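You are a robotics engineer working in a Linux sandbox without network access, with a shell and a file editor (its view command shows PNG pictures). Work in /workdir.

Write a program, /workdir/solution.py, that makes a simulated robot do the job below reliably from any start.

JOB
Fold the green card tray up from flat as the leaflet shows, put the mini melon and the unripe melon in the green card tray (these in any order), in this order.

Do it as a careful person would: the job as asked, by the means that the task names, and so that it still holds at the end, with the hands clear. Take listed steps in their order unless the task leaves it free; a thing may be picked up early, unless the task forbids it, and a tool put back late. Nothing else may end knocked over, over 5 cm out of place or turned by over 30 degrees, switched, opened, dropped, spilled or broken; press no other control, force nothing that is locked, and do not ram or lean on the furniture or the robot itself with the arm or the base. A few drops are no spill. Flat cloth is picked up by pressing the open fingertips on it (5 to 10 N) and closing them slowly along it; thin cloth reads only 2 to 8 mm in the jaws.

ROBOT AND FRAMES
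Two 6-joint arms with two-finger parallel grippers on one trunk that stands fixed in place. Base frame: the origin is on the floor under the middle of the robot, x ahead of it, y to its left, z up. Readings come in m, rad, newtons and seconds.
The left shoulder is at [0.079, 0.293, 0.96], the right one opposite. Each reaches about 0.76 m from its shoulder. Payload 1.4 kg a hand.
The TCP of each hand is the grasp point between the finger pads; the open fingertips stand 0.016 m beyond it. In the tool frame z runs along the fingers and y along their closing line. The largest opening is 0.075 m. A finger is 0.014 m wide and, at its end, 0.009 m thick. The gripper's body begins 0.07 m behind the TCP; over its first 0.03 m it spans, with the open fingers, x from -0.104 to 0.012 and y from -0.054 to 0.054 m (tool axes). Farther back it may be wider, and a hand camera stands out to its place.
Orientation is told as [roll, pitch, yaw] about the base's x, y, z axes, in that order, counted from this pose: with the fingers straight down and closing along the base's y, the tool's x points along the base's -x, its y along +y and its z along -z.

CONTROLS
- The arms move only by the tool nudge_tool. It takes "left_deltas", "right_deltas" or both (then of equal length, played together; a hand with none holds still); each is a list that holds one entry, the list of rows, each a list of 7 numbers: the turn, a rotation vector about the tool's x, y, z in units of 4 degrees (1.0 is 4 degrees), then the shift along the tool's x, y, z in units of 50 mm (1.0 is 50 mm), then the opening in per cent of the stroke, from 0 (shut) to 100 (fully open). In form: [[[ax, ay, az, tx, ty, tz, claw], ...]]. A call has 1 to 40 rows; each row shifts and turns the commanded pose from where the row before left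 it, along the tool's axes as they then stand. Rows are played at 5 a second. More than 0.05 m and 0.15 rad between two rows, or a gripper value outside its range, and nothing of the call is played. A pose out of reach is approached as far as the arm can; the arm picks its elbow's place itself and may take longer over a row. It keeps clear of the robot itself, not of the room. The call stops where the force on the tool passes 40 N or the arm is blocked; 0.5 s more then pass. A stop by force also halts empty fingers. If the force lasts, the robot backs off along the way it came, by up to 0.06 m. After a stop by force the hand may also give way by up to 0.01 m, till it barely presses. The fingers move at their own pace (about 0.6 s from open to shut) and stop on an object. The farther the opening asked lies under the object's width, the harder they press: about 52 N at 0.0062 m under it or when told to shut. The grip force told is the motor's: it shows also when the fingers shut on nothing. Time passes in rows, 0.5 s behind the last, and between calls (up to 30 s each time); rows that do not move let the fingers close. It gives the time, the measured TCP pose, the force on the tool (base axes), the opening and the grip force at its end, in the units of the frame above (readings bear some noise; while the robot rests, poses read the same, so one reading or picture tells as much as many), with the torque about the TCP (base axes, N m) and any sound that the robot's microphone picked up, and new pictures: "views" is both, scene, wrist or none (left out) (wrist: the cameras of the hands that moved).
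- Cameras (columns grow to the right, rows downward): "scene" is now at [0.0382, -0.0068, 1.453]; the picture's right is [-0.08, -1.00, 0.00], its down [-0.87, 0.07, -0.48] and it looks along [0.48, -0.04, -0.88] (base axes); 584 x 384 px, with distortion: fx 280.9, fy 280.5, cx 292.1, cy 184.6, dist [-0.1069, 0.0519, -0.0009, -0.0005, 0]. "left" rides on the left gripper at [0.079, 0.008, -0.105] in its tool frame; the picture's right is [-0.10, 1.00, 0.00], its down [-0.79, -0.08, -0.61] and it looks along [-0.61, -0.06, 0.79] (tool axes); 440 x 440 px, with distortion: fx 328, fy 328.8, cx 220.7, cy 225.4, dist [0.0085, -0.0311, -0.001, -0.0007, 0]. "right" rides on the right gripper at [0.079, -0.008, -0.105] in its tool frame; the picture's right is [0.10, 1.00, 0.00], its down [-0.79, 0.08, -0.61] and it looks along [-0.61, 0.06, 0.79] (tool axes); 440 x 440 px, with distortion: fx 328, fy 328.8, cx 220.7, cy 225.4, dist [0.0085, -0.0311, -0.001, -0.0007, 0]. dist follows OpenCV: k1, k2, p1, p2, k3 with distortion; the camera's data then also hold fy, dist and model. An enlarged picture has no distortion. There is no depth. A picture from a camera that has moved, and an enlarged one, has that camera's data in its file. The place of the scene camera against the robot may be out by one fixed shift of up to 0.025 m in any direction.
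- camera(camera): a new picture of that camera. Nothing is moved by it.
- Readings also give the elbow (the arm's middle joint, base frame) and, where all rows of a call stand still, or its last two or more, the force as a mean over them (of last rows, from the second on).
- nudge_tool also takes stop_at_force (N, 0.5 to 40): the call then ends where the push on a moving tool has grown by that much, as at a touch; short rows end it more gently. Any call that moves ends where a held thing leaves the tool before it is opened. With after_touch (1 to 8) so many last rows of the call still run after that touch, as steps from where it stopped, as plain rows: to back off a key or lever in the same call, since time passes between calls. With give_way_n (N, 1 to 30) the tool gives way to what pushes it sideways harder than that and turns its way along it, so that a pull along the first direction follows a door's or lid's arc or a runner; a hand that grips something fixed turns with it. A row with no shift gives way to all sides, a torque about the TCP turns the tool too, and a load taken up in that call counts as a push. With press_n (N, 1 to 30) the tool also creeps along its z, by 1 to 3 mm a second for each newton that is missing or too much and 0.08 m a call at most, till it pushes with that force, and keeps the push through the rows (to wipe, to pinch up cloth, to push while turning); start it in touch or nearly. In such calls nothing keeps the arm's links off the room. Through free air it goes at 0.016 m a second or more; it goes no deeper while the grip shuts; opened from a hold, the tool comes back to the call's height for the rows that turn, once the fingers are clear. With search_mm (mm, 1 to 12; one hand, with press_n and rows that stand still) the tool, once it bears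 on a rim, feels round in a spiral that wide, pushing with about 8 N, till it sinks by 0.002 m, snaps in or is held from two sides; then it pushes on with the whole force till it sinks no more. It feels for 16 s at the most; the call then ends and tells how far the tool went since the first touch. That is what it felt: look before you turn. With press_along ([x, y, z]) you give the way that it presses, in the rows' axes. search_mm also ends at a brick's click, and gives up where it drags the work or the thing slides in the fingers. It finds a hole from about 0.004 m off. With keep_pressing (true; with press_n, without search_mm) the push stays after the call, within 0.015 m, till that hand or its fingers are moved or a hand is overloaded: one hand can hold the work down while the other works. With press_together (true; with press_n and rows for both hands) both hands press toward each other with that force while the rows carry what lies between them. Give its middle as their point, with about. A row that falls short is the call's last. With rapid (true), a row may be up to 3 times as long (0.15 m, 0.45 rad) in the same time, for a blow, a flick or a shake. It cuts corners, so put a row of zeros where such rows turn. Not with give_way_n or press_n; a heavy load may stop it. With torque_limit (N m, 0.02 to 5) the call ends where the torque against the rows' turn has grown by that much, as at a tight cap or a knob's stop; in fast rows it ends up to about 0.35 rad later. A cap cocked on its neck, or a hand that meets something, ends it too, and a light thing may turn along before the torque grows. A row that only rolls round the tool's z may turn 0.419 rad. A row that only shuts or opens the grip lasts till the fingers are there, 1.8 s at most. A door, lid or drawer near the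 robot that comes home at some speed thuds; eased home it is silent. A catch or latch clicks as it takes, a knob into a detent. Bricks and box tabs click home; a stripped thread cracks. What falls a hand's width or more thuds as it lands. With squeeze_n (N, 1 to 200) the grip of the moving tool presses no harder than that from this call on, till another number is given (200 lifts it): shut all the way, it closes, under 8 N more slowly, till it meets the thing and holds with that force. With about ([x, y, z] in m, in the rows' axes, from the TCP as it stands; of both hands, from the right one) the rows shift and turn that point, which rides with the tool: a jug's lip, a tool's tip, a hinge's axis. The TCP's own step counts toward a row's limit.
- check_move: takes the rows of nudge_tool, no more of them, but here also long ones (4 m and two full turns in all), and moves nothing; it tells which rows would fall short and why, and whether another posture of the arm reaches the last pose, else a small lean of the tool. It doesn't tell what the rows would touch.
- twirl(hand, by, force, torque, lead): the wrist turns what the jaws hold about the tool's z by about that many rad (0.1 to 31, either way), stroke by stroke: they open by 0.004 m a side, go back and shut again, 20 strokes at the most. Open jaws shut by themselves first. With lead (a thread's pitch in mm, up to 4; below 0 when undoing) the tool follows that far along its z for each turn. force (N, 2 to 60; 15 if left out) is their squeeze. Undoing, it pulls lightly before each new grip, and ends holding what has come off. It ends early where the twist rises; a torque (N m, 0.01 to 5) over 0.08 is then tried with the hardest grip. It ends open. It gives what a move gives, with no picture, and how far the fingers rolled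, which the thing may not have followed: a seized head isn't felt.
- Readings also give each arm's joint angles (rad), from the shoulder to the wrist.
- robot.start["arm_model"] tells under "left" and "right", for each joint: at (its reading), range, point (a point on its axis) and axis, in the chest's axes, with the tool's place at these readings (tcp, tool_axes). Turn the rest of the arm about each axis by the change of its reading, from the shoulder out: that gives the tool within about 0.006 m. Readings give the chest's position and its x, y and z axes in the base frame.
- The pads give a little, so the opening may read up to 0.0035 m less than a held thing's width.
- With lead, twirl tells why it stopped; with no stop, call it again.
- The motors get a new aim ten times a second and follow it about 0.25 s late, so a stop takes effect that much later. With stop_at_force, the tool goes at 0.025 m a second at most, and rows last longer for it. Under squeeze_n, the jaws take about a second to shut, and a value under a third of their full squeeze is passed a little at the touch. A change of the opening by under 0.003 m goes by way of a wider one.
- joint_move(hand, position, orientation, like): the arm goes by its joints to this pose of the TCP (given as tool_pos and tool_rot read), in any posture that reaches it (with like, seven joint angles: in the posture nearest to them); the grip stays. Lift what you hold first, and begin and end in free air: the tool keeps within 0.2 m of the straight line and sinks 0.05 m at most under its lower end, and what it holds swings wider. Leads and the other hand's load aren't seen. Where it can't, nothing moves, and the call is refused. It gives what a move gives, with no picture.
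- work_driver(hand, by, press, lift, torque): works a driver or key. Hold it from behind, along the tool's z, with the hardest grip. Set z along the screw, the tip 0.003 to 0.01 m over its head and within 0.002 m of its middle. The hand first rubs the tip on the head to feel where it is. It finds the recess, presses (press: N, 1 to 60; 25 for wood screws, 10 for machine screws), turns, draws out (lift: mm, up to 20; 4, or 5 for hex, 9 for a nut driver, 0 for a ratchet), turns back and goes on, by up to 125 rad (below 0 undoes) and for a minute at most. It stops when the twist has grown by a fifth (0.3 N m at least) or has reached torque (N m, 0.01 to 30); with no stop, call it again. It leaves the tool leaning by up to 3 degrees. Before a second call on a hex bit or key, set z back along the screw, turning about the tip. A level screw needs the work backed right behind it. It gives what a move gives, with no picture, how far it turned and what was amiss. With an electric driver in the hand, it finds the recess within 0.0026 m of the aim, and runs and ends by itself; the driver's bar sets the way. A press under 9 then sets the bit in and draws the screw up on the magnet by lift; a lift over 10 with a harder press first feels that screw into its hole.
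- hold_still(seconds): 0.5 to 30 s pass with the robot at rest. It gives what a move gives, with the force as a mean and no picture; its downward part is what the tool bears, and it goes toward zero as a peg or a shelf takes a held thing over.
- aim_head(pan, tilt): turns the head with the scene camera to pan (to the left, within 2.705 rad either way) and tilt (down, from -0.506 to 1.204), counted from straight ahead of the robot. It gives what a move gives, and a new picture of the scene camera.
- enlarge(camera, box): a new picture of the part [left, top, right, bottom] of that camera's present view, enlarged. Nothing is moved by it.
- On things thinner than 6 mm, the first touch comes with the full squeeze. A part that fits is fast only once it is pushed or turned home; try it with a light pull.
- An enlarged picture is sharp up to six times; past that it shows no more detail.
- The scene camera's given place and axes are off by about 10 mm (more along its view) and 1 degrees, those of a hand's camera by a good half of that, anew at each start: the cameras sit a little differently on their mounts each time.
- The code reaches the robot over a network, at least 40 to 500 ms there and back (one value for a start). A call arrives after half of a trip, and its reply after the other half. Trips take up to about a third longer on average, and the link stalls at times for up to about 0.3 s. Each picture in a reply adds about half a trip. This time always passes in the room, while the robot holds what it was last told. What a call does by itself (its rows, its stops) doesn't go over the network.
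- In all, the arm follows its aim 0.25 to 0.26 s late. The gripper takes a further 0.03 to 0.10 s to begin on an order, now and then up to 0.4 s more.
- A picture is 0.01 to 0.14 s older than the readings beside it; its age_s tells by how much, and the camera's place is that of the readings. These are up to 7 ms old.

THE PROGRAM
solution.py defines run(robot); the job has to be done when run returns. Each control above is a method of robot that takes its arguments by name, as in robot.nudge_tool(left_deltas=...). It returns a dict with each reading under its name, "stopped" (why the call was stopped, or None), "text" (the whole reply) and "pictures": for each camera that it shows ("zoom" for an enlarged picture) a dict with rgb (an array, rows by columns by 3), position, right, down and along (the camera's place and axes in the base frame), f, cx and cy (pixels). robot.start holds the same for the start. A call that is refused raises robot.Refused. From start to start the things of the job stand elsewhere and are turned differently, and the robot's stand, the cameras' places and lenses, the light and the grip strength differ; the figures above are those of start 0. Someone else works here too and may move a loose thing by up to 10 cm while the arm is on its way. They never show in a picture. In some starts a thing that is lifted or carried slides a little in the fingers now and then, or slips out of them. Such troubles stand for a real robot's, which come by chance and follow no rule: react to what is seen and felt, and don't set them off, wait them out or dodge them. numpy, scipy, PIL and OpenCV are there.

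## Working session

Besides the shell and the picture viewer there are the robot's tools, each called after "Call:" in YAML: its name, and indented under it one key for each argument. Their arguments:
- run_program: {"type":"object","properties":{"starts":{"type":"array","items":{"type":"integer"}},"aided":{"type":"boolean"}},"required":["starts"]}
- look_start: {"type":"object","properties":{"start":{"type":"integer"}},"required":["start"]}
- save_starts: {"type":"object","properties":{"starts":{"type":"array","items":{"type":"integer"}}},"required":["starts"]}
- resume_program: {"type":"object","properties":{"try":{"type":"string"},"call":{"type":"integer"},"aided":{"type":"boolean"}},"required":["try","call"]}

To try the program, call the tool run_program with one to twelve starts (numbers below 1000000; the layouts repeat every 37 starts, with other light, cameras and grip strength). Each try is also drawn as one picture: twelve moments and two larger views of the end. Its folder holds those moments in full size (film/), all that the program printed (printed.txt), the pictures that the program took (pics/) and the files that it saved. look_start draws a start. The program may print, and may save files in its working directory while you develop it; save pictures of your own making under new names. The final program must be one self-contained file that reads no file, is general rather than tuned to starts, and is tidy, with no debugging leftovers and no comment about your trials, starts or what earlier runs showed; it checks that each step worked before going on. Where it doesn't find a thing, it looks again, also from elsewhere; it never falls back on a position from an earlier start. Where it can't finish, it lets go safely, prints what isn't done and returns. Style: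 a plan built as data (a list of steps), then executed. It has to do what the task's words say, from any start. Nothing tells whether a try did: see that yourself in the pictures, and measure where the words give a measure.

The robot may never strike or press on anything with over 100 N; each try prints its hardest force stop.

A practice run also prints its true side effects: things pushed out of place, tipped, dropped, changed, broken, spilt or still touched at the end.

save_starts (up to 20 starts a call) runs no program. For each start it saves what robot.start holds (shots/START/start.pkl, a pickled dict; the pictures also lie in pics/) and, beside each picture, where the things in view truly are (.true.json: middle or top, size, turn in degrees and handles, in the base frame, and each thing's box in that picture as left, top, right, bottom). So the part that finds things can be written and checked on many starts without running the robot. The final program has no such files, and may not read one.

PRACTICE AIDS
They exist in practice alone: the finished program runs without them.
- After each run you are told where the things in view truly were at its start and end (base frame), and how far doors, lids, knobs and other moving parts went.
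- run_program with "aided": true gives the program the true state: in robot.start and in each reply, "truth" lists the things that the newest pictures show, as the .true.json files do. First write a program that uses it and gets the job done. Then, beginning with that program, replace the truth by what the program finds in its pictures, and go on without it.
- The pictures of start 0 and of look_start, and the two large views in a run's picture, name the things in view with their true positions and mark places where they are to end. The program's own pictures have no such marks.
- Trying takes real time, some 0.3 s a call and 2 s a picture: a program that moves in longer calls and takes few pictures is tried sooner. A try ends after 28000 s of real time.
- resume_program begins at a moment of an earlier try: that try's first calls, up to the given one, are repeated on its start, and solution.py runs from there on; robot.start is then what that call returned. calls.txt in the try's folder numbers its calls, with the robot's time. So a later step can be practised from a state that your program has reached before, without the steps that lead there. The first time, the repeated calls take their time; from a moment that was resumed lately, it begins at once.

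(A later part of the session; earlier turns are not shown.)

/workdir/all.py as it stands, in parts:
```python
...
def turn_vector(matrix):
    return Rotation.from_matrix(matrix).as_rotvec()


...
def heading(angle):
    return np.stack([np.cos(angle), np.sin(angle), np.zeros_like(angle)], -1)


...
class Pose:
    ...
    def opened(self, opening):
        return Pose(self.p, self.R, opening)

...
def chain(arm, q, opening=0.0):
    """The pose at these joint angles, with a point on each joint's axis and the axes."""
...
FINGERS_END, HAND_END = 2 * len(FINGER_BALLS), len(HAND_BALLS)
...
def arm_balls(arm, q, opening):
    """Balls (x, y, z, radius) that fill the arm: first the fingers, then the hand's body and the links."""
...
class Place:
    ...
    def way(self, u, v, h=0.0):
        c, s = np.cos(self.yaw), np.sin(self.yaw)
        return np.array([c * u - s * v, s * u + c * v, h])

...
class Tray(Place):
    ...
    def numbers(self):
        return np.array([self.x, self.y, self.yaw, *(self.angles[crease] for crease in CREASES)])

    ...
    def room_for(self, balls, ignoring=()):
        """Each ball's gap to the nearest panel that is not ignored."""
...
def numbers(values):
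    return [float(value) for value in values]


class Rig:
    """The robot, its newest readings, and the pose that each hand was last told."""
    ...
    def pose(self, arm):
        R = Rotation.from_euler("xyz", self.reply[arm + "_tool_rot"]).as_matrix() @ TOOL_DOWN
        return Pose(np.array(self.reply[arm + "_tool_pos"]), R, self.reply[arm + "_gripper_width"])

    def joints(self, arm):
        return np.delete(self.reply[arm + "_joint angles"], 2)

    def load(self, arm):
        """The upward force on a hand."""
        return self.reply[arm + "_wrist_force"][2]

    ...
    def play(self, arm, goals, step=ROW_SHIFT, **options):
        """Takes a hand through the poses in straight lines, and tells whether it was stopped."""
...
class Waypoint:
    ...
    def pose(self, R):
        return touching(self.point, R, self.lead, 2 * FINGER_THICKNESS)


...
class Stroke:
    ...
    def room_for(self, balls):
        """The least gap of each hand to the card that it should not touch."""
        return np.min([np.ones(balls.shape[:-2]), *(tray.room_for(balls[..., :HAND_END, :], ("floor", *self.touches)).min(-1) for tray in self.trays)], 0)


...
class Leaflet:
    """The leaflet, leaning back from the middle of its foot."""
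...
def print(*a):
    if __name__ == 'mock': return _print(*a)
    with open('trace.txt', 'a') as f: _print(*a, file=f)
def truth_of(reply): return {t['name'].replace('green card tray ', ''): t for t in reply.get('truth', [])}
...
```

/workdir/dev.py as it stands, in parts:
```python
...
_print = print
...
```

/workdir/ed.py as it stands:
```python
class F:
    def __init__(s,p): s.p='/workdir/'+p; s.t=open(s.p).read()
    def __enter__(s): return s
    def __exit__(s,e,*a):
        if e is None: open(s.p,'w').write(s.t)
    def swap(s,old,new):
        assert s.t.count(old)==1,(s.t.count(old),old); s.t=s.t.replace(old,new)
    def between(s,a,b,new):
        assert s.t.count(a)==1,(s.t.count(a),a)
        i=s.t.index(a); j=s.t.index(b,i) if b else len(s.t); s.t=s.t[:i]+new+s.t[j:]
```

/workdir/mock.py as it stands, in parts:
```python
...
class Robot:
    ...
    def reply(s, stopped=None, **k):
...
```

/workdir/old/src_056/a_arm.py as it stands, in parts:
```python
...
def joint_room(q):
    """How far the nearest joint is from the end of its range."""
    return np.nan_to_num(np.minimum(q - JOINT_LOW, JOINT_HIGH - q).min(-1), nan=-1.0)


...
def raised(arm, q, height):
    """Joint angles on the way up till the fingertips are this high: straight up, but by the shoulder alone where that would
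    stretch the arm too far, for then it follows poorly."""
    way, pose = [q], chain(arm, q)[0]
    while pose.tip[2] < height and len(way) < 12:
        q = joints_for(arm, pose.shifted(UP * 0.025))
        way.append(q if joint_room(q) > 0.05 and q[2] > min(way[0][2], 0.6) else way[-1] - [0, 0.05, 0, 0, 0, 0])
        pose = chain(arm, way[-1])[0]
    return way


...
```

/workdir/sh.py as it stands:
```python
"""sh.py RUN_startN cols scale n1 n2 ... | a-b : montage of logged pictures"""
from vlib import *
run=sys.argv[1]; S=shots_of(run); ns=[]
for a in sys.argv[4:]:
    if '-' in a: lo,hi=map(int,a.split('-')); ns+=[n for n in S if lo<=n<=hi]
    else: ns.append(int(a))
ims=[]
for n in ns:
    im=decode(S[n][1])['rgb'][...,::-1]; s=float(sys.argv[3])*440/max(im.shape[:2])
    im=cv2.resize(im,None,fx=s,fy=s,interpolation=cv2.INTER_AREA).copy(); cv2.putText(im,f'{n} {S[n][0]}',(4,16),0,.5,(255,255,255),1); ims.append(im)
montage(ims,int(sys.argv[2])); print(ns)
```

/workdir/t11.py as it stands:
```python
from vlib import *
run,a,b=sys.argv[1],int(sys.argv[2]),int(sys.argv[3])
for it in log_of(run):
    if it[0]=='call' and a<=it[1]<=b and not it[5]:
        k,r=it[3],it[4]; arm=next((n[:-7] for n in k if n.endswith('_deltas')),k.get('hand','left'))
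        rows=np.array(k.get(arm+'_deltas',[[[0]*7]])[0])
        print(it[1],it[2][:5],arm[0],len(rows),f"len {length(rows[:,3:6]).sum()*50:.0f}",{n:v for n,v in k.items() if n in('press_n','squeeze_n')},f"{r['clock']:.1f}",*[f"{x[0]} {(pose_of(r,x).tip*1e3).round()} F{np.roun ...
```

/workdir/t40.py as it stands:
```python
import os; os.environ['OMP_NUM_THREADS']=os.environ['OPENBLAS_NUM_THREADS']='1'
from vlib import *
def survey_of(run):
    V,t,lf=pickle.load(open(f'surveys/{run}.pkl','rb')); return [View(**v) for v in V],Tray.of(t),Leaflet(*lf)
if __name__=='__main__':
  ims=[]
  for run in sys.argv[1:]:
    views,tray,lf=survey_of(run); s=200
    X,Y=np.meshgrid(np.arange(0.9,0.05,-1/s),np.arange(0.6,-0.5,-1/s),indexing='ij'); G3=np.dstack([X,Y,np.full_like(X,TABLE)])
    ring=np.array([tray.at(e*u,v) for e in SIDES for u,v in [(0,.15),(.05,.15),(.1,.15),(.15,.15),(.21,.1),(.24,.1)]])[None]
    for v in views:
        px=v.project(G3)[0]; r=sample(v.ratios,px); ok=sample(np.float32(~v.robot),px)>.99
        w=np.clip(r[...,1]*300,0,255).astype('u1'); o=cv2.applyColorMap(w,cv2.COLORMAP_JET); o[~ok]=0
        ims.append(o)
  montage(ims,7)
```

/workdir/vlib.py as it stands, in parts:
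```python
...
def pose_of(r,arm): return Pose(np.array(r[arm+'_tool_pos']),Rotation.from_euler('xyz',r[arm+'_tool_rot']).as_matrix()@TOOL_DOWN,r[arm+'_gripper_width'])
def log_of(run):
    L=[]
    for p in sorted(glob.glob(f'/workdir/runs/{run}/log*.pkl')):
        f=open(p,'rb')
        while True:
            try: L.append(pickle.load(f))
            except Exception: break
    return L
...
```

View /workdir/v/a.png

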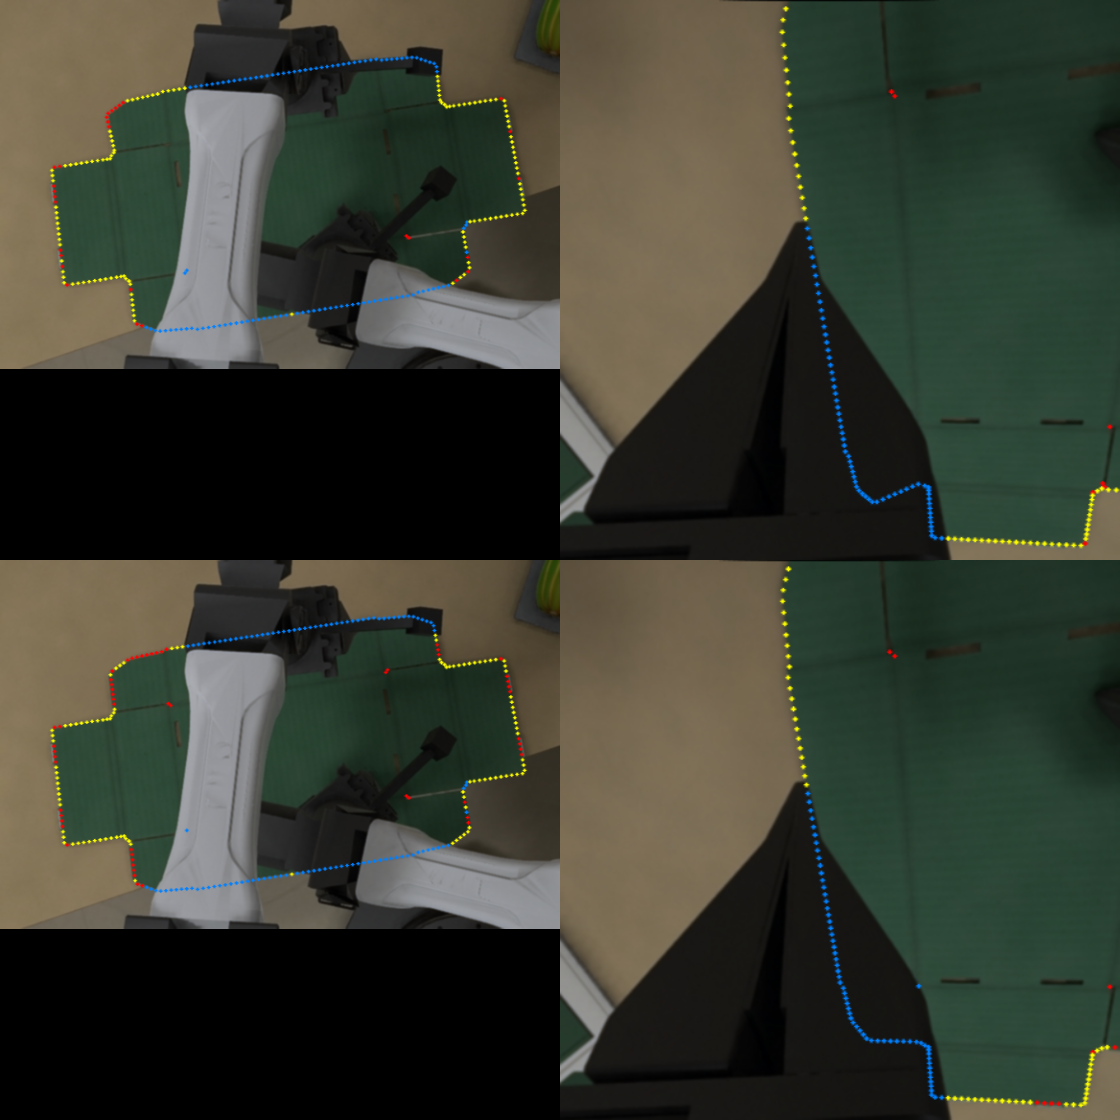

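```bash
cd /workdir; cat mk.sh; cat > e11.py <<'E'
def run(robot):
    rig = Rig(robot); arm = 'right'; P = rig.pose(arm)
    def check(q):
        G = chain(arm, np.array(q))[0]
        row = numbers([*turn_vector(P.R.T @ G.R) / np.radians(4), *P.R.T @ (G.p - P.p) / 0.05, 100])
        r = robot.check_move(right_deltas=[[row]]); _print(np.round(q, 2), r['text'][:330].replace('\n', ' | '))
    check([0.1, .96, .77, 1.46, 1.26, 1.82])
    for q in ([0.1, .96, .77, 1.38, 1.26, 1.82], [0.1, .96, .77, 1.46, 1.26, 1.2], [0.1, .96, .77, 1.46, 1.26, .6], [0.1, .96, .77, 1.46, 1.57, 1.82], [0.1, .96, .77, 1.46, 1.9, 1.82],
              [0.1, 1.11, .49, 1.47, 1.26, 1.57], [0.1, .96, .77, 1.5, 1.26, -.6], [0.1, .96, .77, 1.5, 1.26, -1.6], [0.1, .96, .77, 1.5, .9, 0]): check(q)
    G = chain(arm, np.array([0.1, .96, .77, 1.46, 1.26, 1.82]))[0].opened(.075)
    rig.play(arm, [G]); _print(rig.reply['text'][:900]); _print(rig.joints(arm))
E
./mk.sh dev.py e11.py
```

```text
#!/bin/bash
cd /workdir; cat src/*.py "$@" > solution.py; python3 -m py_compile solution.py; cat src/*.py dev.py > sol_full.py
```

Call:
resume_program:
  try: "056_start146"
  call: 246

```text
start 146: the program ran to its end; ended at 520 s after 11 calls; force stops 0; side effects: melon tray is still touched; picture: runs/057_start146/film.png
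truly, at the start (base frame, m): green card tray middle [0.451, -0.001, 0.741], turned -31.0 degrees; mini melon middle [0.647, -0.239, 0.772], turned -100.0 degrees; green card tray inside top [0.453, 0.003, 0.743], turned -31.0 degrees; unripe melon middle [0.744, -0.258, 0.772], turned 80.0 degrees; green card tray left outer wall middle [0.318, 0.079, 0.741], turned to 0.0 degrees (shut 90.0, open 0.0); green card tray left wall top middle [0.288, 0.096, 0.741], turned to 0.0 degrees (shut 90.0, open 0.0); green card tray left inner wall middle [0.258, 0.114, 0.741], turned to 0.0 degrees (shut 90.0, open 0.0); green card tray left back ear middle [0.372, 0.162, 0.741], turned to 0.0 degrees (shut 90.0, open 0.0); green card tray left front ear middle [0.271, -0.009, 0.741], turned to 0.0 degrees (shut 90.0, open 0.0); green card tray front wall middle [0.4, -0.087, 0.741], turned to 0.0 degrees (shut 90.0, open 0.0); green card tray back wall middle [0.502, 0.086, 0.741], turned to 0.0 degrees (shut 90.0, open 0.0); green card tray right front ear middle [0.53, -0.163, 0.741], turned to 0.0 degrees (shut 90.0, open 0.0); green card tray right outer wall middle [0.584, -0.08, 0.741], turned to 0.0 degrees (shut 90.0, open 0.0); leaflet middle [0.644, 0.204, 0.873], turned -44.0 degrees; green card tray right wall top middle [0.614, -0.097, 0.741], turned to 0.0 degrees (shut 90.0, open 0.0); green card tray right inner wall middle [0.644, -0.115, 0.741], turned to 0.0 degrees (shut 90.0, open 0.0)
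truly, at the end (base frame, m): green card tray middle [0.368, -0.056, 0.741], turned -69.0 degrees; mini melon middle [0.647, -0.239, 0.772], turned -100.0 degrees; green card tray inside top [0.372, -0.055, 0.743], turned -69.0 degrees; unripe melon middle [0.744, -0.258, 0.772], turned 80.0 degrees; green card tray left back ear middle [0.366, 0.068, 0.776], turned to 95.7 degrees (shut 90.0, open 0.0); green card tray back wall middle [0.437, -0.029, 0.773], turned to 80.5 degrees (shut 90.0, open 0.0); green card tray left front ear middle [0.288, 0.042, 0.773], turned to 89.1 degrees (shut 90.0, open 0.0); green card tray front wall middle [0.303, -0.081, 0.773], turned to 88.2 degrees (shut 90.0, open 0.0); green card tray left outer wall middle [0.312, 0.088, 0.742], turned to 0.1 degrees (shut 90.0, open 0.0); green card tray left wall top middle [0.3, 0.121, 0.742], turned to -0.0 degrees (shut 90.0, open 0.0); green card tray right back ear middle [0.503, -0.162, 0.769], turned to -26.7 degrees (shut 90.0, open 0.0); green card tray right front ear middle [0.374, -0.179, 0.773], turned to 95.3 degrees (shut 90.0, open 0.0); green card tray left inner wall middle [0.287, 0.153, 0.742], turned to -0.0 degrees (shut 90.0, open 0.0); green card tray right outer wall middle [0.424, -0.201, 0.742], turned to 0.2 degrees (shut 90.0, open 0.0); green card tray right wall top middle [0.436, -0.233, 0.742], turned to -0.0 degrees (shut 90.0, open 0.0); green card tray right inner wall middle [0.449, -0.265, 0.742], turned to -0.0 degrees (shut 90.0, open 0.0)
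truly, parts that move: green card tray left outer wall turns from 90 (shut) to 0 (open) degrees: 0 at the start, 0 to 0.1 on the way, 0.1 at the end; green card tray left wall top turns from 90 (shut) to 0 (open) degrees: 0 at the start, 0 to 0 on the way, -0 at the end; green card tray left inner wall turns from 90 (shut) to 0 (open) degrees: 0 at the start, 0 to 0 on the way, -0 at the end; green card tray left back ear turns from 90 (shut) to 0 (open) degrees: 0 at the start, -53.2 to 161.4 on the way, 95.7 at the end; green card tray left front ear turns from 90 (shut) to 0 (open) degrees: 0 at the start, -32 to 150.4 on the way, 89.1 at the end; green card tray front wall turns from 90 (shut) to 0 (open) degrees: 0 at the start, 0 to 148 on the way, 88.2 at the end; green card tray back wall turns from 90 (shut) to 0 (open) degrees: 0 at the start, 0 to 153.4 on the way, 80.5 at the end; green card tray right front ear turns from 90 (shut) to 0 (open) degrees: 0 at the start, -32 to 160.4 on the way, 95.3 at the end
[0.1  0.96 0.77 1.46 1.26 1.82] every row is in reach
[0.1  0.96 0.77 1.38 1.26 1.82] every row is in reach
[0.1  0.96 0.77 1.46 1.26 1.2 ] every row is in reach
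[0.1  0.96 0.77 1.46 1.26 0.6 ] every row is in reach
[0.1  0.96 0.77 1.46 1.57 1.82] every row is in reach
[0.1  0.96 0.77 1.46 1.9  1.82] every row is in reach
[0.1  1.11 0.49 1.47 1.26 1.57] every row is in reach
[ 0.1   0.96  0.77  1.5   1.26 -0.6 ] right hand would fall short: row 1 (row 1: joint 4 at its end (1 is at the shoulder); short by 0.06 m and 1.344 rad; another posture of the arm reaches the last pose)
[ 0.1   0.96  0.77  1.5   1.26 -1.6 ] right hand would fall short: row 1 (row 1: joint 6 at its end (1 is at the shoulder); short by 0.089 m and 2.67 rad; another posture of the arm reaches the last pose)
[0.1  0.96 0.77 1.5  0.9  0.  ] every row is in reach
clock: 519.5
left_tool_pos: [0.3561, -0.0065, 0.759]
left_tool_rot: [0.171, -0.265, -1.75]
left_wrist_force: [-3.8, 3.4, 17.7]
left_still pressing with: 18
left_ft_torque: [0.09, 0.11, 0.01]
left_gripper_width: 0.0
left_finger_force: 38.3
left_joint angles: [0.843, 0.695, 0.0, 1.819, 0.328, 1.471, -0.871]
left_elbow: [0.1851, 0.1615, 1.1645]
right_tool_pos: [0.5601, -0.1571, 0.9109]
right_tool_rot: [-0.012, 0.319, -1.707]
right_wrist_force: [4.8, 0.8, -1.9]
right_ft_torque: [0.09, -0.79, 0.04]
right_gripper_width: 0.0748
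right_finger_force: 0.0
right_joint angles: [0.101, 0.955, 0.0, 0.792, 1.332, 1.257, 1.815]
right_elbow: [0.2941, -0.2742, 1.113]
right joints allow a turn about the tool's z of: [0.175, -0.175]
chest position: [-0.0005, 0.0001, 0.96]
chest axes: [[1.0, 0.0, 0.0003], [0.0, 1.0, -0.0001], [-0.0003, 0.0001, 1.0]]
[0.101 0.955 0.792 1.332 1.257 1.815]
```

```bash
cd /workdir; python3 - <<'E'
import numpy as np
np.set_printoptions(precision=2,suppress=True,linewidth=200,threshold=100000)
rows=np.load('taus.npy'); rows=rows[~np.isnan(rows).any(1)]; free=rows[(rows[:,4]>.86)&(rows[:,23]<.04)]
aim4=free[:,8]+free[:,20]
for lo,hi in [(-2.1,-1.2),(-1.2,-.4),(-.4,.4),(.4,1.2),(1.2,2.1)]:
    for a,b in [(1.1,1.3),(1.3,1.4),(1.4,1.6)]:
        s=free[(free[:,10]>lo)&(free[:,10]<=hi)&(aim4>a)&(aim4<=b)]
        print(lo,hi,a,b,len(s),np.percentile(s[:,20],[5,50,90,100]) if len(s) else '')
s=free[(free[:,10]>1.2)&(aim4>1.33)]; seen=set()
for b in s:
    k=(b[0],b[1],b[2]//20)
    if k not in seen: seen.add(k); print(b[:4].astype(int),b[5:11],b[20].round(2))
low=rows[rows[:,4]<.82]; print((low[:,8]>1.25).mean(),((low[:,8]>1.25)&(low[:,10]>1.2)).mean())
E
```

```text
-2.1 -1.2 1.1 1.3 94 [-0.01  0.    0.02  0.05]
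-2.1 -1.2 1.3 1.4 27 [-0.02  0.    0.01  0.04]
-2.1 -1.2 1.4 1.6 12 [-0.    0.    0.01  0.02]
-1.2 -0.4 1.1 1.3 225 [-0.01  0.    0.01  0.05]
-1.2 -0.4 1.3 1.4 74 [-0.01  0.    0.01  0.13]
-1.2 -0.4 1.4 1.6 34 [-0.02  0.    0.01  0.16]
-0.4 0.4 1.1 1.3 232 [-0.01  0.    0.01  0.02]
-0.4 0.4 1.3 1.4 212 [-0.01  0.    0.01  0.04]
-0.4 0.4 1.4 1.6 966 [-0.01  0.    0.01  0.03]
0.4 1.2 1.1 1.3 195 [-0.01  0.    0.01  0.03]
0.4 1.2 1.3 1.4 52 [-0.02  0.    0.01  0.03]
0.4 1.2 1.4 1.6 47 [-0.02  0.    0.02  0.04]
1.2 2.1 1.1 1.3 198 [-0.01  0.    0.01  0.03]
1.2 2.1 1.3 1.4 86 [-0.02  0.    0.01  0.05]
1.2 2.1 1.4 1.6 70 [-0.01  0.    0.13  0.15]
[54 39 74  1] [0.23 0.8  1.05 1.45 1.41 1.45] 0.01
[54 39 87  0] [0.76 0.71 1.18 1.33 1.44 1.71] 0.0
[ 54  39 302   0] [0.35 1.06 0.55 1.45 1.26 1.57] -0.03
[ 54  39 328   0] [0.34 1.11 0.49 1.47 1.26 1.57] -0.01
[ 54  46 234   1] [0.03 0.98 0.64 1.36 1.57 1.52] 0.06
[54 47 47  1] [0.38 1.11 0.45 1.46 1.47 1.76] -0.01
[54 59 59  1] [0.57 0.83 0.93 1.42 1.53 1.64] 0.01
[ 54  59 275   0] [0.08 0.96 0.78 1.4  1.26 1.55] -0.01
[54 69 46  1] [0.4  1.12 0.45 1.38 1.34 1.68] 0.0
[ 54  69 201   1] [0.02 0.87 0.85 1.46 1.41 1.55] -0.01
[ 54  72 289   0] [0.2  0.91 0.88 1.35 1.25 1.73] 0.04
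[54 74 33  1] [0.37 0.71 1.17 1.42 1.41 1.38] -0.0
[54 75 91  1] [0.13 0.76 1.03 1.39 1.42 1.53] 0.0
[ 54  75 141   1] [0.17 0.79 1.03 1.42 1.42 1.4 ] 0.01
[ 54  75 161   1] [0.23 0.84 0.9  1.45 1.39 1.76] -0.0
[ 54  75 195   1] [0.14 0.78 0.99 1.41 1.4  1.71] 0.01
[ 54  75 221   1] [0.14 0.8  0.95 1.43 1.41 1.71] -0.01
[ 54  75 245   1] [0.14 0.79 0.98 1.41 1.4  1.71] 0.0
[ 54  79 257   0] [0.22 0.98 0.73 1.41 1.25 1.72] -0.01
[ 54  79 260   0] [0.22 0.99 0.72 1.42 1.25 1.72] -0.02
[ 54  79 566   0] [0.52 0.88 0.89 1.37 1.47 1.68] 0.01
[54 80 57  1] [0.1  1.05 0.6  1.34 1.35 1.77] 0.0
[54 80 90  1] [0.19 0.65 1.29 1.37 1.37 1.86] -0.01
[ 54  80 114   1] [0.19 0.64 1.3  1.37 1.38 1.86] 0.0
[ 54  80 137   1] [0.18 0.64 1.3  1.37 1.37 1.86] 0.0
[ 54  80 140   1] [0.19 0.64 1.3  1.37 1.37 1.86] 0.0
[ 54  80 160   1] [0.19 0.64 1.29 1.38 1.38 1.86] -0.01
[ 54  80 183   1] [0.19 0.65 1.29 1.38 1.38 1.86] -0.01
[ 54  80 206   1] [-0.01  0.58  1.39  1.37  1.41  1.66] -0.0
[55 45 24  1] [0.2  0.81 0.95 1.35 1.7  1.3 ] -0.01
[ 55  47 110   1] [0.05 0.96 0.69 1.39 1.58 1.69] 0.0
[ 55  47 190   0] [0.6  0.79 1.05 1.4  1.45 1.58] 0.0
[ 55  47 201   0] [0.59 0.77 1.05 1.42 1.44 1.58] 0.01
[55 56 59  1] [0.45 1.11 0.44 1.38 1.45 1.6 ] -0.01
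[55 56 62  1] [0.45 1.12 0.45 1.38 1.45 1.6 ] -0.01
[55 62 81  0] [0.55 0.87 0.94 1.46 1.38 1.3 ] 0.0
[55 69 71  1] [0.36 1.01 0.65 1.38 1.45 1.62] 0.0
[55 69 80  0] [0.73 1.05 0.59 1.43 1.31 1.55] -0.0
[ 55  69 117   0] [0.75 1.02 0.63 1.37 1.4  1.75] 0.0
[ 55  69 120   0] [0.75 1.02 0.64 1.36 1.4  1.75] 0.01
[ 55  69 195   0] [0.76 1.11 0.39 1.43 1.63 1.36] -0.03
[55 75 32  1] [0.2  1.   0.67 1.3  1.47 1.73] 0.03
[55 75 78  1] [-0.09  0.93  0.8   1.43  1.37  1.73] 0.02
[55 75 81  1] [-0.09  0.94  0.8   1.42  1.36  1.73] 0.02
[ 55  75 178   0] [0.76 0.89 0.81 1.33 1.59 1.29] 0.01
[ 55  75 181   0] [0.76 0.9  0.81 1.34 1.59 1.29] -0.0
[55 80 96  1] [0.07 0.9  0.85 1.46 1.39 1.79] -0.0
[ 55  80 139   1] [0.19 0.95 0.78 1.47 1.42 1.51] 0.0
[ 55  80 140   1] [0.14 0.95 0.78 1.48 1.37 1.89] 0.0
[ 55  80 252   0] [0.7  1.12 0.39 1.38 1.59 1.32] 0.1
[ 56 114  87   0] [0.85 0.79 0.95 1.41 1.57 1.57] -0.0
[ 56 114 160   0] [0.93 0.85 0.88 1.33 1.63 1.77] 0.0
[ 56 117 112   0] [0.67 0.78 1.07 1.38 1.43 1.72] 0.0
[ 56 117 124   0] [0.69 0.75 1.07 1.41 1.43 1.73] 0.01
[ 56 117 166   1] [0.05 1.   0.73 1.42 1.18 1.26] -0.01
[ 56 117 284   0] [0.39 1.04 0.63 1.36 1.27 1.63] 0.01
[ 56 121  47   1] [0.35 1.03 0.63 1.33 1.35 1.76] 0.01
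[ 56 121  78   1] [-0.06  0.97  0.7   1.41  1.38  1.63] -0.04
[ 56 121  83   1] [-0.06  0.96  0.73  1.39  1.38  1.63] -0.01
[ 56 121 138   1] [-0.06  0.97  0.72  1.4   1.39  1.63] -0.02
[ 56 121 143   1] [-0.06  0.97  0.71  1.4   1.38  1.63] -0.02
[ 56 123 122   0] [0.7  0.73 1.05 1.44 1.58 1.34] 0.0
[ 56 128 276   0] [0.26 1.03 0.63 1.44 1.25 1.41] -0.01
[ 56 131  86   0] [0.9  0.62 1.29 1.34 1.57 1.62] 0.01
[ 56 131 215   1] [0.06 0.79 1.   1.33 1.41 1.59] 0.01
[ 56 137 237   0] [0.41 0.78 1.04 1.34 1.41 1.44] 0.0
[ 56 137 240   0] [0.41 0.79 1.04 1.33 1.41 1.44] 0.01
[ 56 139 190   1] [0.15 0.97 0.69 1.39 1.41 1.43] 0.02
[ 56 146 245   0] [0.1  0.96 0.77 1.32 1.26 1.81] 0.13
[ 56 146 267   0] [0.09 1.   0.7  1.3  1.26 1.53] 0.14
[ 56 146 289   0] [0.09 1.   0.72 1.31 1.26 1.54] 0.13
[ 56 146 311   0] [0.09 0.94 0.79 1.33 1.26 1.81] 0.13
0.0021327645961077045 0.0005331911490269261
```

```bash
cd /workdir; python3 - <<'E'
from ed import F
with F('src/a_arm.py') as f:
    f.swap('''straight up, but by the shoulder alone where that would
    stretch the arm too far, for then it follows poorly."""''','''straight up, but by the shoulder alone where that would
    stretch the elbow or bend the wrist too far, for then the arm follows poorly."""''')
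    f.swap("        way.append(q if joint_room(q) > 0.05 and q[2] > min(way[0][2], 0.6) else way[-1] - [0, 0.05, 0, 0, 0, 0])",
           "        easy = joint_room(q) > 0.05 and q[2] > min(way[0][2], 0.6) and q[3] < 1.26\n        way.append(q if easy else way[-1] - [0, 0.05, 0, 0, 0, 0])")
E
python3 tr.py 056 125 'pick up mini' | cut -c1-420 | head -6; python3 - <<'E'
import sys; sys.argv=['x']
from vlib import *
last=None
for it in log_of('056_start125'):
    if it[0]=='call' and it[5]:
        T=truth_of(it[4])
        if 'leaflet' in T:
            c=np.round(T['leaflet']['centre'],3).tolist()+[T['leaflet']['yaw']]
            if c!=last: print(it[1],it[4]['clock'],c); last=c
E
grep -n "roll the unripe" runs/056_start125/trace.txt | head -3
```

```text
--- 125
#534 1074s pick up mini melon; melons m [.727 -.001 .771] off [8 6 -1] -0 u [.777 .086 .771] off [8 7 -1] -1; grasp r 4/8 tilt 61 slope 32 cam -.7 skew 15; close [15 -3 4] off [23 3 3] -7; grasp r 8/15 tilt 60 slope 25 cam -.8 skew 32; stage 1 lag [-1 -0 -0] now [2 -1 -0] r [95 294 67] F[2 -8 2] w75.2; close [-5 3 0] off [18 7 4] -7; grasp r 8/8 tilt 60 slope 25 cam -.8 skew 33; stage 2 lag [-2 -1 -3] now [0 0 2] r [
#545 1102s lay mini melon in tray; aim r E+-+6 E+++6; laid -8 r [51 -4 24] F[3 -4 7] w57.6; aim r E+-+6 E+++6; melons m [.385 .027 .772] off [3 2 2] 2 u [.778 .088 .771] off [8 7 -1] 1
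#564 1130s roll unripe melon nearer; melons m [.385 .027 .772] off [3 2 2] 3 u [.778 .088 .772] off [8 7 -0] 0; roll l 0/33 tilt 72 slope 72 cam .1 skew 18; MOVED unripe melon is not where it was l [-27 373 117] F[-2 -5 3] w74.8
#568 1141s roll unripe melon nearer; melons m [.385 .027 .772] off [3 2 2] 2 u [.778 .088 .772] off [8 7 -0] 1; roll l 0/33 tilt 72 slope 72 cam .1 skew 18; MOVED unripe melon is not where it was l [-26 373 113] F[-1 -4 1] w74.8
#573 1159s roll unripe melon nearer; melons m [.385 .027 .772] off [3 2 2] 2 u [.778 .088 .771] off [8 7 -1] -0; roll l 0/33 tilt 72 slope 72 cam .1 skew 18; MOVED unripe melon is not where it was l [-27 374 113] F[-1 -4 2] w74.8
8 14.0 [0.539, 0.374, 0.873, -47.0]
567 1138.9 [0.625, 0.343, 0.873, -50.0]
572 1157.0 [0.632, 0.342, 0.873, -50.0]
577 1174.0 [0.632, 0.343, 0.873, -50.0]
587 1208.8 [0.634, 0.342, 0.873, -50.0]
627 1345.7 [0.634, 0.343, 0.873, -50.0]
169:== #564 1130s roll the unripe melon nearer
173:== #568 1141s roll the unripe melon nearer
177:== #573 1159s roll the unripe melon nearer
```

```bash
cd /workdir; python3 t11.py 056_start125 560 578 | cut -c1-200; python3 sh.py 056_start125 3 1.1 563-573; head -3 runs/056_start125/trace.txt | cut -c1-250
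```

```text
560 nudge r 5 len 99 {} 1124.8 l [ 322.  412. 1068.] F[ 1.  0. -0.] w74.8 g0 r [389.  -5. 899.] F[-1.  1. -2.] w71.8 g0 
563 nudge r 16 len 338 {} 1130.1 l [ 322.  412. 1068.] F[ 0.  1. -0.] w74.8 g0 r [ 343. -286. 1066.] F[2. 1. 1.] w74.9 g0 
566 nudge l 32 len 655 {} 1138.9 l [758. 125. 857.] F[-6.  2.  4.] w74.7 g0 r [ 343. -287. 1066.] F[ 1. -0. -0.] w74.9 g0 
568 nudge l 1 len 0 {} 1140.7 l [758. 125. 857.] F[-5.  2.  3.] w74.8 g0 r [ 343. -287. 1066.] F[0. 0. 0.] w74.9 g0 
569 nudge l 34 len 654 {} 1148.3 l [ 321.  411. 1068.] F[2. 1. 0.] w74.8 g0 r [ 343. -287. 1066.] F[ 0.  1. -0.] w74.9 g0 
571 nudge l 34 len 654 {} 1157.0 l [758. 124. 853.] F[-6.  3.  3.] w74.8 g0 r [ 342. -287. 1066.] F[1. 0. 0.] w74.9 g0 
573 nudge l 1 len 0 {} 1158.7 l [758. 123. 853.] F[-4.  1.  1.] w74.8 g0 r [ 342. -287. 1066.] F[ 1. -0.  0.] w74.9 g0 
574 nudge l 32 len 653 {} 1166.0 l [ 321.  409. 1065.] F[3. 0. 2.] w74.8 g0 r [ 342. -287. 1066.] F[0. 1. 0.] w74.9 g0 
576 nudge l 32 len 652 {} 1174.0 l [759. 125. 853.] F[-7.  2.  3.] w74.8 g0 r [ 342. -287. 1066.] F[-0.  0. -0.] w74.9 g0 
578 nudge l 1 len 0 {} 1175.7 l [759. 125. 853.] F[-4.  1.  2.] w74.8 g0 r [ 342. -287. 1066.] F[ 0.  0. -0.] w74.9 g0 
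[564, 565, 567, 570, 572]
survey (0.307,0.242,-55) W0,-2  share 0.92 6mm  scene [  5.  19. -12.   7. -11.   3.] mounts {'l': [4.0, 2.0, -6.0], 'r': [7.0, -5.0, -6.0]}
   melons m [ 0.727 -0.001  0.771] off [ 8.  6. -1.] -0 u [0.777 0.086 0.771] off [ 8.  7. -1.] -1
leaflet [0.486 0.311] 44 [-0.017 -0.003]
```

View /workdir/v/a.png

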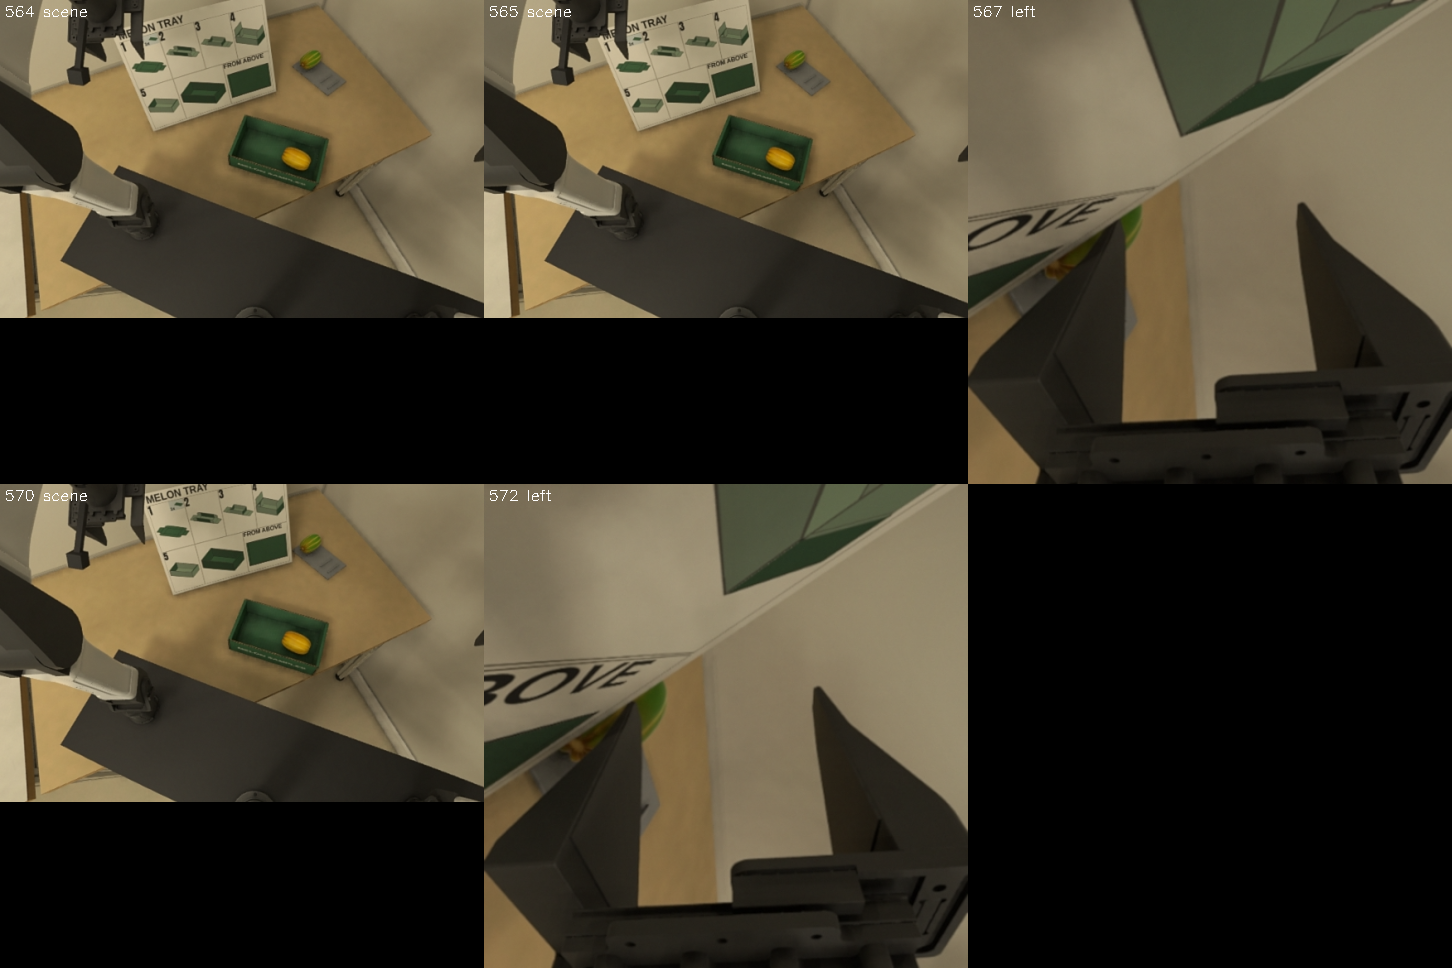

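View /workdir/runs/056_start125/film.png

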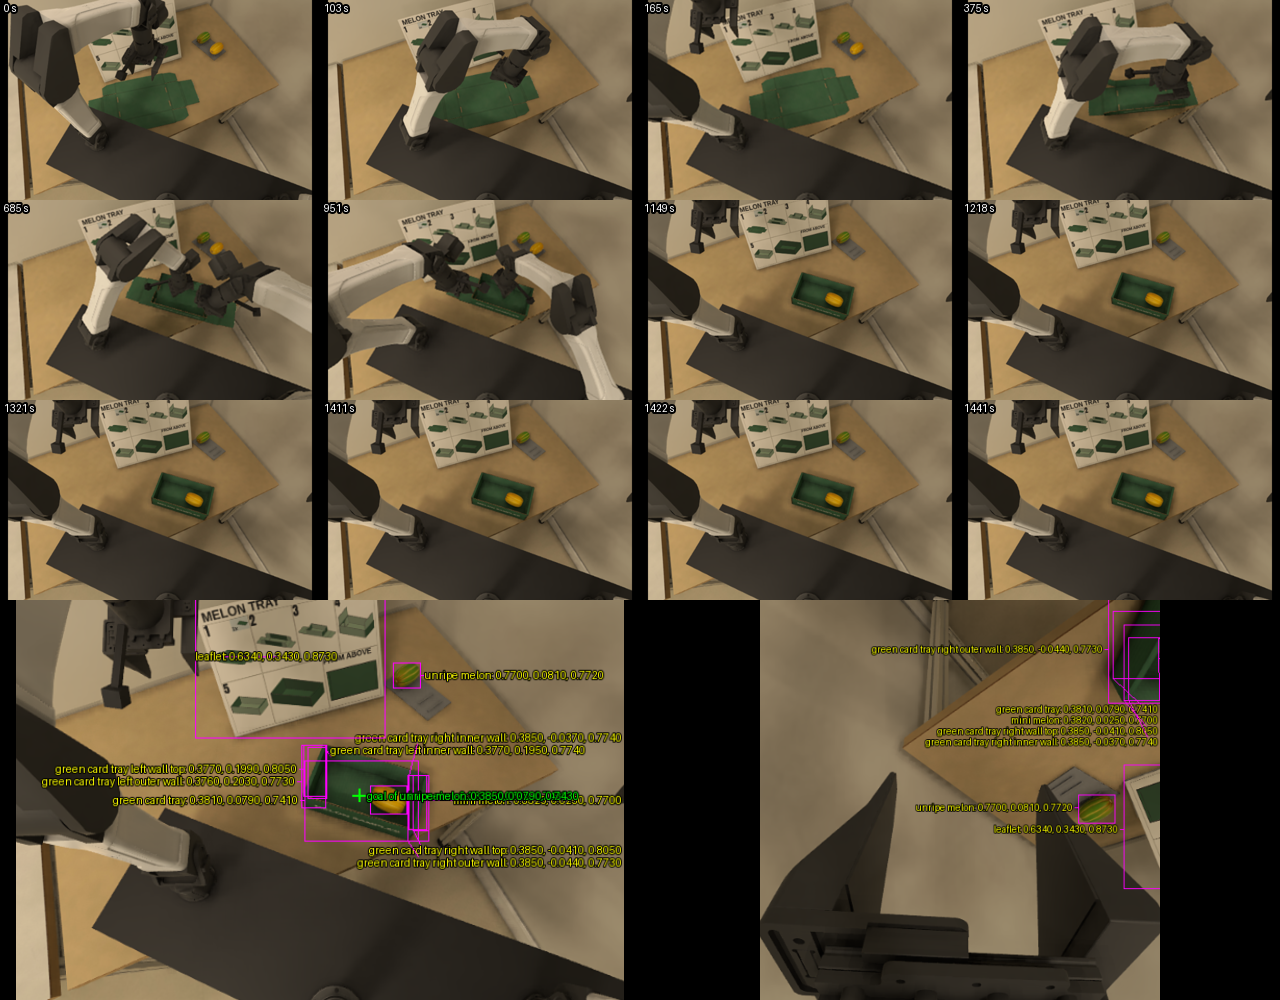

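```bash
cd /workdir; python3 - <<'E'
import sys; sys.argv=['x']
from vlib import *
L={it[1]:it for it in log_of('056_start125') if it[0]=='call'}
r=L[566][4]; q=np.delete(r['left_joint angles'],2); B=arm_balls('left',q,.075); print(q,pose_of(r,'left').R.round(2))
for lf in (Leaflet(np.array([.486,.311,.74]),heading(np.radians(44))),Leaflet(np.array([.469,.308,.74]),heading(np.radians(43)))):
    g=lf.room_for(B); print(g.min(),g.argmin(),HAND_END,B[g.argmin()])
E
grep -h "^leaflet" runs/05[3-6]_start*/trace.txt | python3 -c "
import sys,re,numpy as np
E=[]
for l in set(sys.stdin):
    v=[float(x) for x in re.findall(r'-?\d+\.?\d*',l)]
    if len(v)==5: a=np.radians(v[2]); E.append([v[3]*np.cos(a)+v[4]*np.sin(a),-v[3]*np.sin(a)+v[4]*np.cos(a)])
E=np.array(E)*1e3; print(len(E),E.mean(0),E.std(0),E.min(0),E.max(0))"; cat t45.py; cat mock_all.txt | cut -c1-200 | tail -n +10
```

```text
[ 0.26   1.133  1.264 -0.515  1.388 -1.682] [[ 0.45  0.25  0.86]
 [ 0.89 -0.18 -0.42]
 [ 0.05  0.95 -0.3 ]]
-0.009826399089178286 41 45 [0.687 0.251 0.899 0.02 ]
-0.024107833987342075 41 45 [0.687 0.251 0.899 0.02 ]
25 [-2.17932126 11.29631452] [10.67573806  9.26242161] [-19.57026319  -4.32920652] [21.44024793 27.23976503]
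from t40 import *
lf=pickle.load(open('leaf.pkl','rb'))
def grasp(m,others):
    out=[]
    for arm in ARMS:
        c,p=plan_alone([(arm,melon_grasp(m.shifted(outward_from(arm,m.centre)*.01),arm,s,b)) for s,b in GRASP_DEPTHS],[Ground(m.centre[2]-.031),*others])
        if p: out.append((c,f"{arm[0]}{c:.1f}"))
    return min(out)[1] if out else '--'
for N in range(37):
    T=things(N); ms=[Melon(np.array(T[k]['centre']),np.radians(T[k]['yaw'])) for k in MELONS]; rest=Rest.under(*ms)
    for m,o in (ms,ms[::-1]):
        if m.beyond_reach()>-0.012:
            inw=unit((rest.at(0,0)-m.centre)*[1,1,0]); L=[Leaflet(*lf[N])]
            print(N,m.centre[:2],f"{np.degrees(m.yaw)%180:.0f}",f"now {m.beyond_reach()*1e3:.0f} {grasp(m,L)}",*[f"| {d*1e3:.0f}: {m.shifted(inw*d).beyond_reach()*1e3:.0f} {grasp(m.shifted(inw*d),L)}" for d in (.034,.065,.1,-.05)],f"other {o.beyond_reach()*1e3:.0f}")
19 (0.516,0.258,-112) 714s cpu 105 costs 3 3 2 5 1 3 2 3 1 0 1 0 1 1 to (0.426,0.108,-112)  ; to (0.396,0.138,-102)  ; to (0.396,0.078,-102) 
21 (0.410,0.066,-60)  695s cpu 88 costs 2 1 2 3 1 2 1 3 0 0 1 0 0 1 to (0.350,0.036,-70) W ; to (0.380,-0.024,-90) 
22 (0.344,0.055,-61)  714s cpu 116 costs 1 1 2 4 1 2 1 3 0 0 1 0 0 1 to (0.404,0.025,-61) W ; to (0.374,0.025,-71) W ; to (0.374,-0.005,-91) 
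23 (0.335,0.077,-44)  707s cpu 162 costs 2 1 2 3 1 2 1 3 0 0 1 0 0 1 to (0.335,0.137,-44) W ; to (0.395,0.137,-44) W ; to (0.395,0.107,-84) W
24 (0.369,0.105,-47)  719s cpu 109 costs 3 1 2 4 1 2 1 3 0 0 1 0 1 1 to (0.399,0.045,-47) W ; to (0.369,0.045,-77) W ; to (0.369,0.015,-87) W ; MOCK roll m 674.0
27 (0.359,0.165,-20)  750s cpu 125 costs 1 1 2 3 3 2 2 3 0 0 1 0 0 1 to (0.389,0.165,-20) W ; to (0.389,0.135,-10) W ; to (0.359,0.165,-80) W ; to (0.329,0.135,-80) W
29 (0.408,0.117,-32)  708s cpu 107 costs 2 2 2 3 1 2 1 3 0 0 1 0 0 1 to (0.378,0.087,-12) W ; to (0.378,0.087,-82) W ; MOCK roll m 650.0 ; MOCK roll m 666.0
30 (0.322,0.105,-34)  728s cpu 166 costs 2 1 2 3 1 2 1 3 1 0 1 0 0 1 to (0.382,0.045,-34) W ; to (0.382,0.045,-14) W ; to (0.382,0.045,-84) W
31 (0.354,0.090,-59)  688s cpu 125 costs 1 1 2 3 1 2 1 3 0 0 1 0 0 1 to (0.354,0.030,-69) W ; to (0.354,0.000,-89) W
32 (0.462,0.202,-105) 812s cpu 199 costs 1 2 3 1 2 3 1 2 2 3 0 0 1 0 0 1 to (0.402,0.112,-105)  ; to (0.399,0.141,-73) W ; to (0.382,0.133,-85) W ; to (0.352,0.103,-85) W
33 (0.295,0.147,-30)  728s cpu 187 costs 3 1 2 3 1 2 1 3 1 0 1 0 0 1 to (0.385,0.147,-30) W ; to (0.385,0.087,-10) W ; to (0.385,0.087,-80) W ; MOCK roll u 685.0
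34 (0.355,0.251,-13)  782s cpu 162 costs 1 1 2 3 3 2 1 2 0 0 1 0 0 1 to (0.385,0.161,-13) W ; to (0.385,0.131,-3) W8 ; to (0.385,0.131,-73) W ; to (0.385,0.131,-83) W ; to (0.385,0.101,-83) W ; MOCK r
36 (0.311,0.123,-60)  721s cpu 151 costs 2 5 4 3 1 2 1 3 0 0 1 0 0 1 to (0.311,0.123,-80) W ; to (0.371,0.033,-90) W
1 (0.430,0.161,-91)  781s cpu 191 costs 1 3 1 2 3 1 2 2 3 0 0 1 0 0 1 to (0.398,0.122,-89) W ; to (0.368,0.092,-89) W
8 (0.504,0.197,-97)  757s cpu 221 costs 3 6 3 5 1 2 1 3 1 1 1 0 0 0 to (0.444,0.077,-97) W ; ! turn the blank aslant: there is no room to turn the blank ; to (0.474,0.077,-117)  ; to (0.444,0.077,-87)
```

```bash
cd /workdir; python3 t11.py 056_start131 574 590 | cut -c1-200; python3 sh.py 056_start131 3 1.15 577-594
```

```text
574 nudge r 9 len 11 {'squeeze_n': 10} 1229.5 l [411.  81. 760.] F[ 0. -2.  6.] w0.0 g46 r [378. -67. 757.] F[ 1.  0. 15.] w9.8 g32 
576 nudge r 7 len 4 {'squeeze_n': 16} 1232.3 l [411.  81. 760.] F[ 1. -2.  5.] w0.0 g45 r [378. -67. 756.] F[-1.  0. 22.] w9.6 g32 
578 nudge r 4 len 14 {'squeeze_n': 200} 1234.6 l [408.  85. 759.] F[-1. -0.  1.] w0.0 g46 r [376. -74. 754.] F[ 3.  1. -1.] w74.9 g0 
579 nudge r 5 len 70 {} 1236.5 l [408.  85. 759.] F[-0.  0.  1.] w0.0 g46 r [377. -75. 822.] F[ 0.  1. -2.] w74.9 g0 
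580 nudge r 3 len 71 {} 1238.0 l [408.  85. 759.] F[-1. -0.  2.] w0.0 g46 r [377. -75. 893.] F[ 2.  0. -2.] w74.9 g0 
583 nudge r 3 len 0 {} 1244.8 l [408.  85. 759.] F[-1.  0.  1.] w0.0 g46 r [377. -74. 894.] F[-1. -1. -1.] w0.0 g37 
584 nudge r 3 len 71 {} 1246.3 l [408.  85. 759.] F[-1. -0.  2.] w0.0 g46 r [377. -67. 827.] F[2. 0. 0.] w0.0 g37 
585 nudge r 12 len 46 {} 1249.6 l [408.  85. 758.] F[-1.  0.  0.] w0.0 g46 r [372. -77. 785.] F[-1.  0.  1.] w0.0 g38 
587 nudge r 4 len 44 {} 1251.9 l [408.  85. 758.] F[-1.  0.  1.] w0.0 g46 r [378. -66. 823.] F[-0. -1. -3.] w0.0 g37 
588 nudge r 4 len 46 {} 1253.6 l [408.  85. 758.] F[-1.  1.  1.] w0.0 g46 r [377. -66. 870.] F[-1. -0. -2.] w0.0 g37 
589 nudge r 2 len 0 {} 1273.0 l [407.  86. 758.] F[-1.  1.  0.] w0.0 g46 r [378. -65. 871.] F[ 2.  1. -1.] w0.0 g38 
590 nudge l 2 len 0 {} 1274.3 l [407.  86. 758.] F[-1. -0.  0.] w0.0 g46 r [378. -65. 871.] F[-0.  0.  1.] w0.0 g37 
[577, 581, 582, 586]
```

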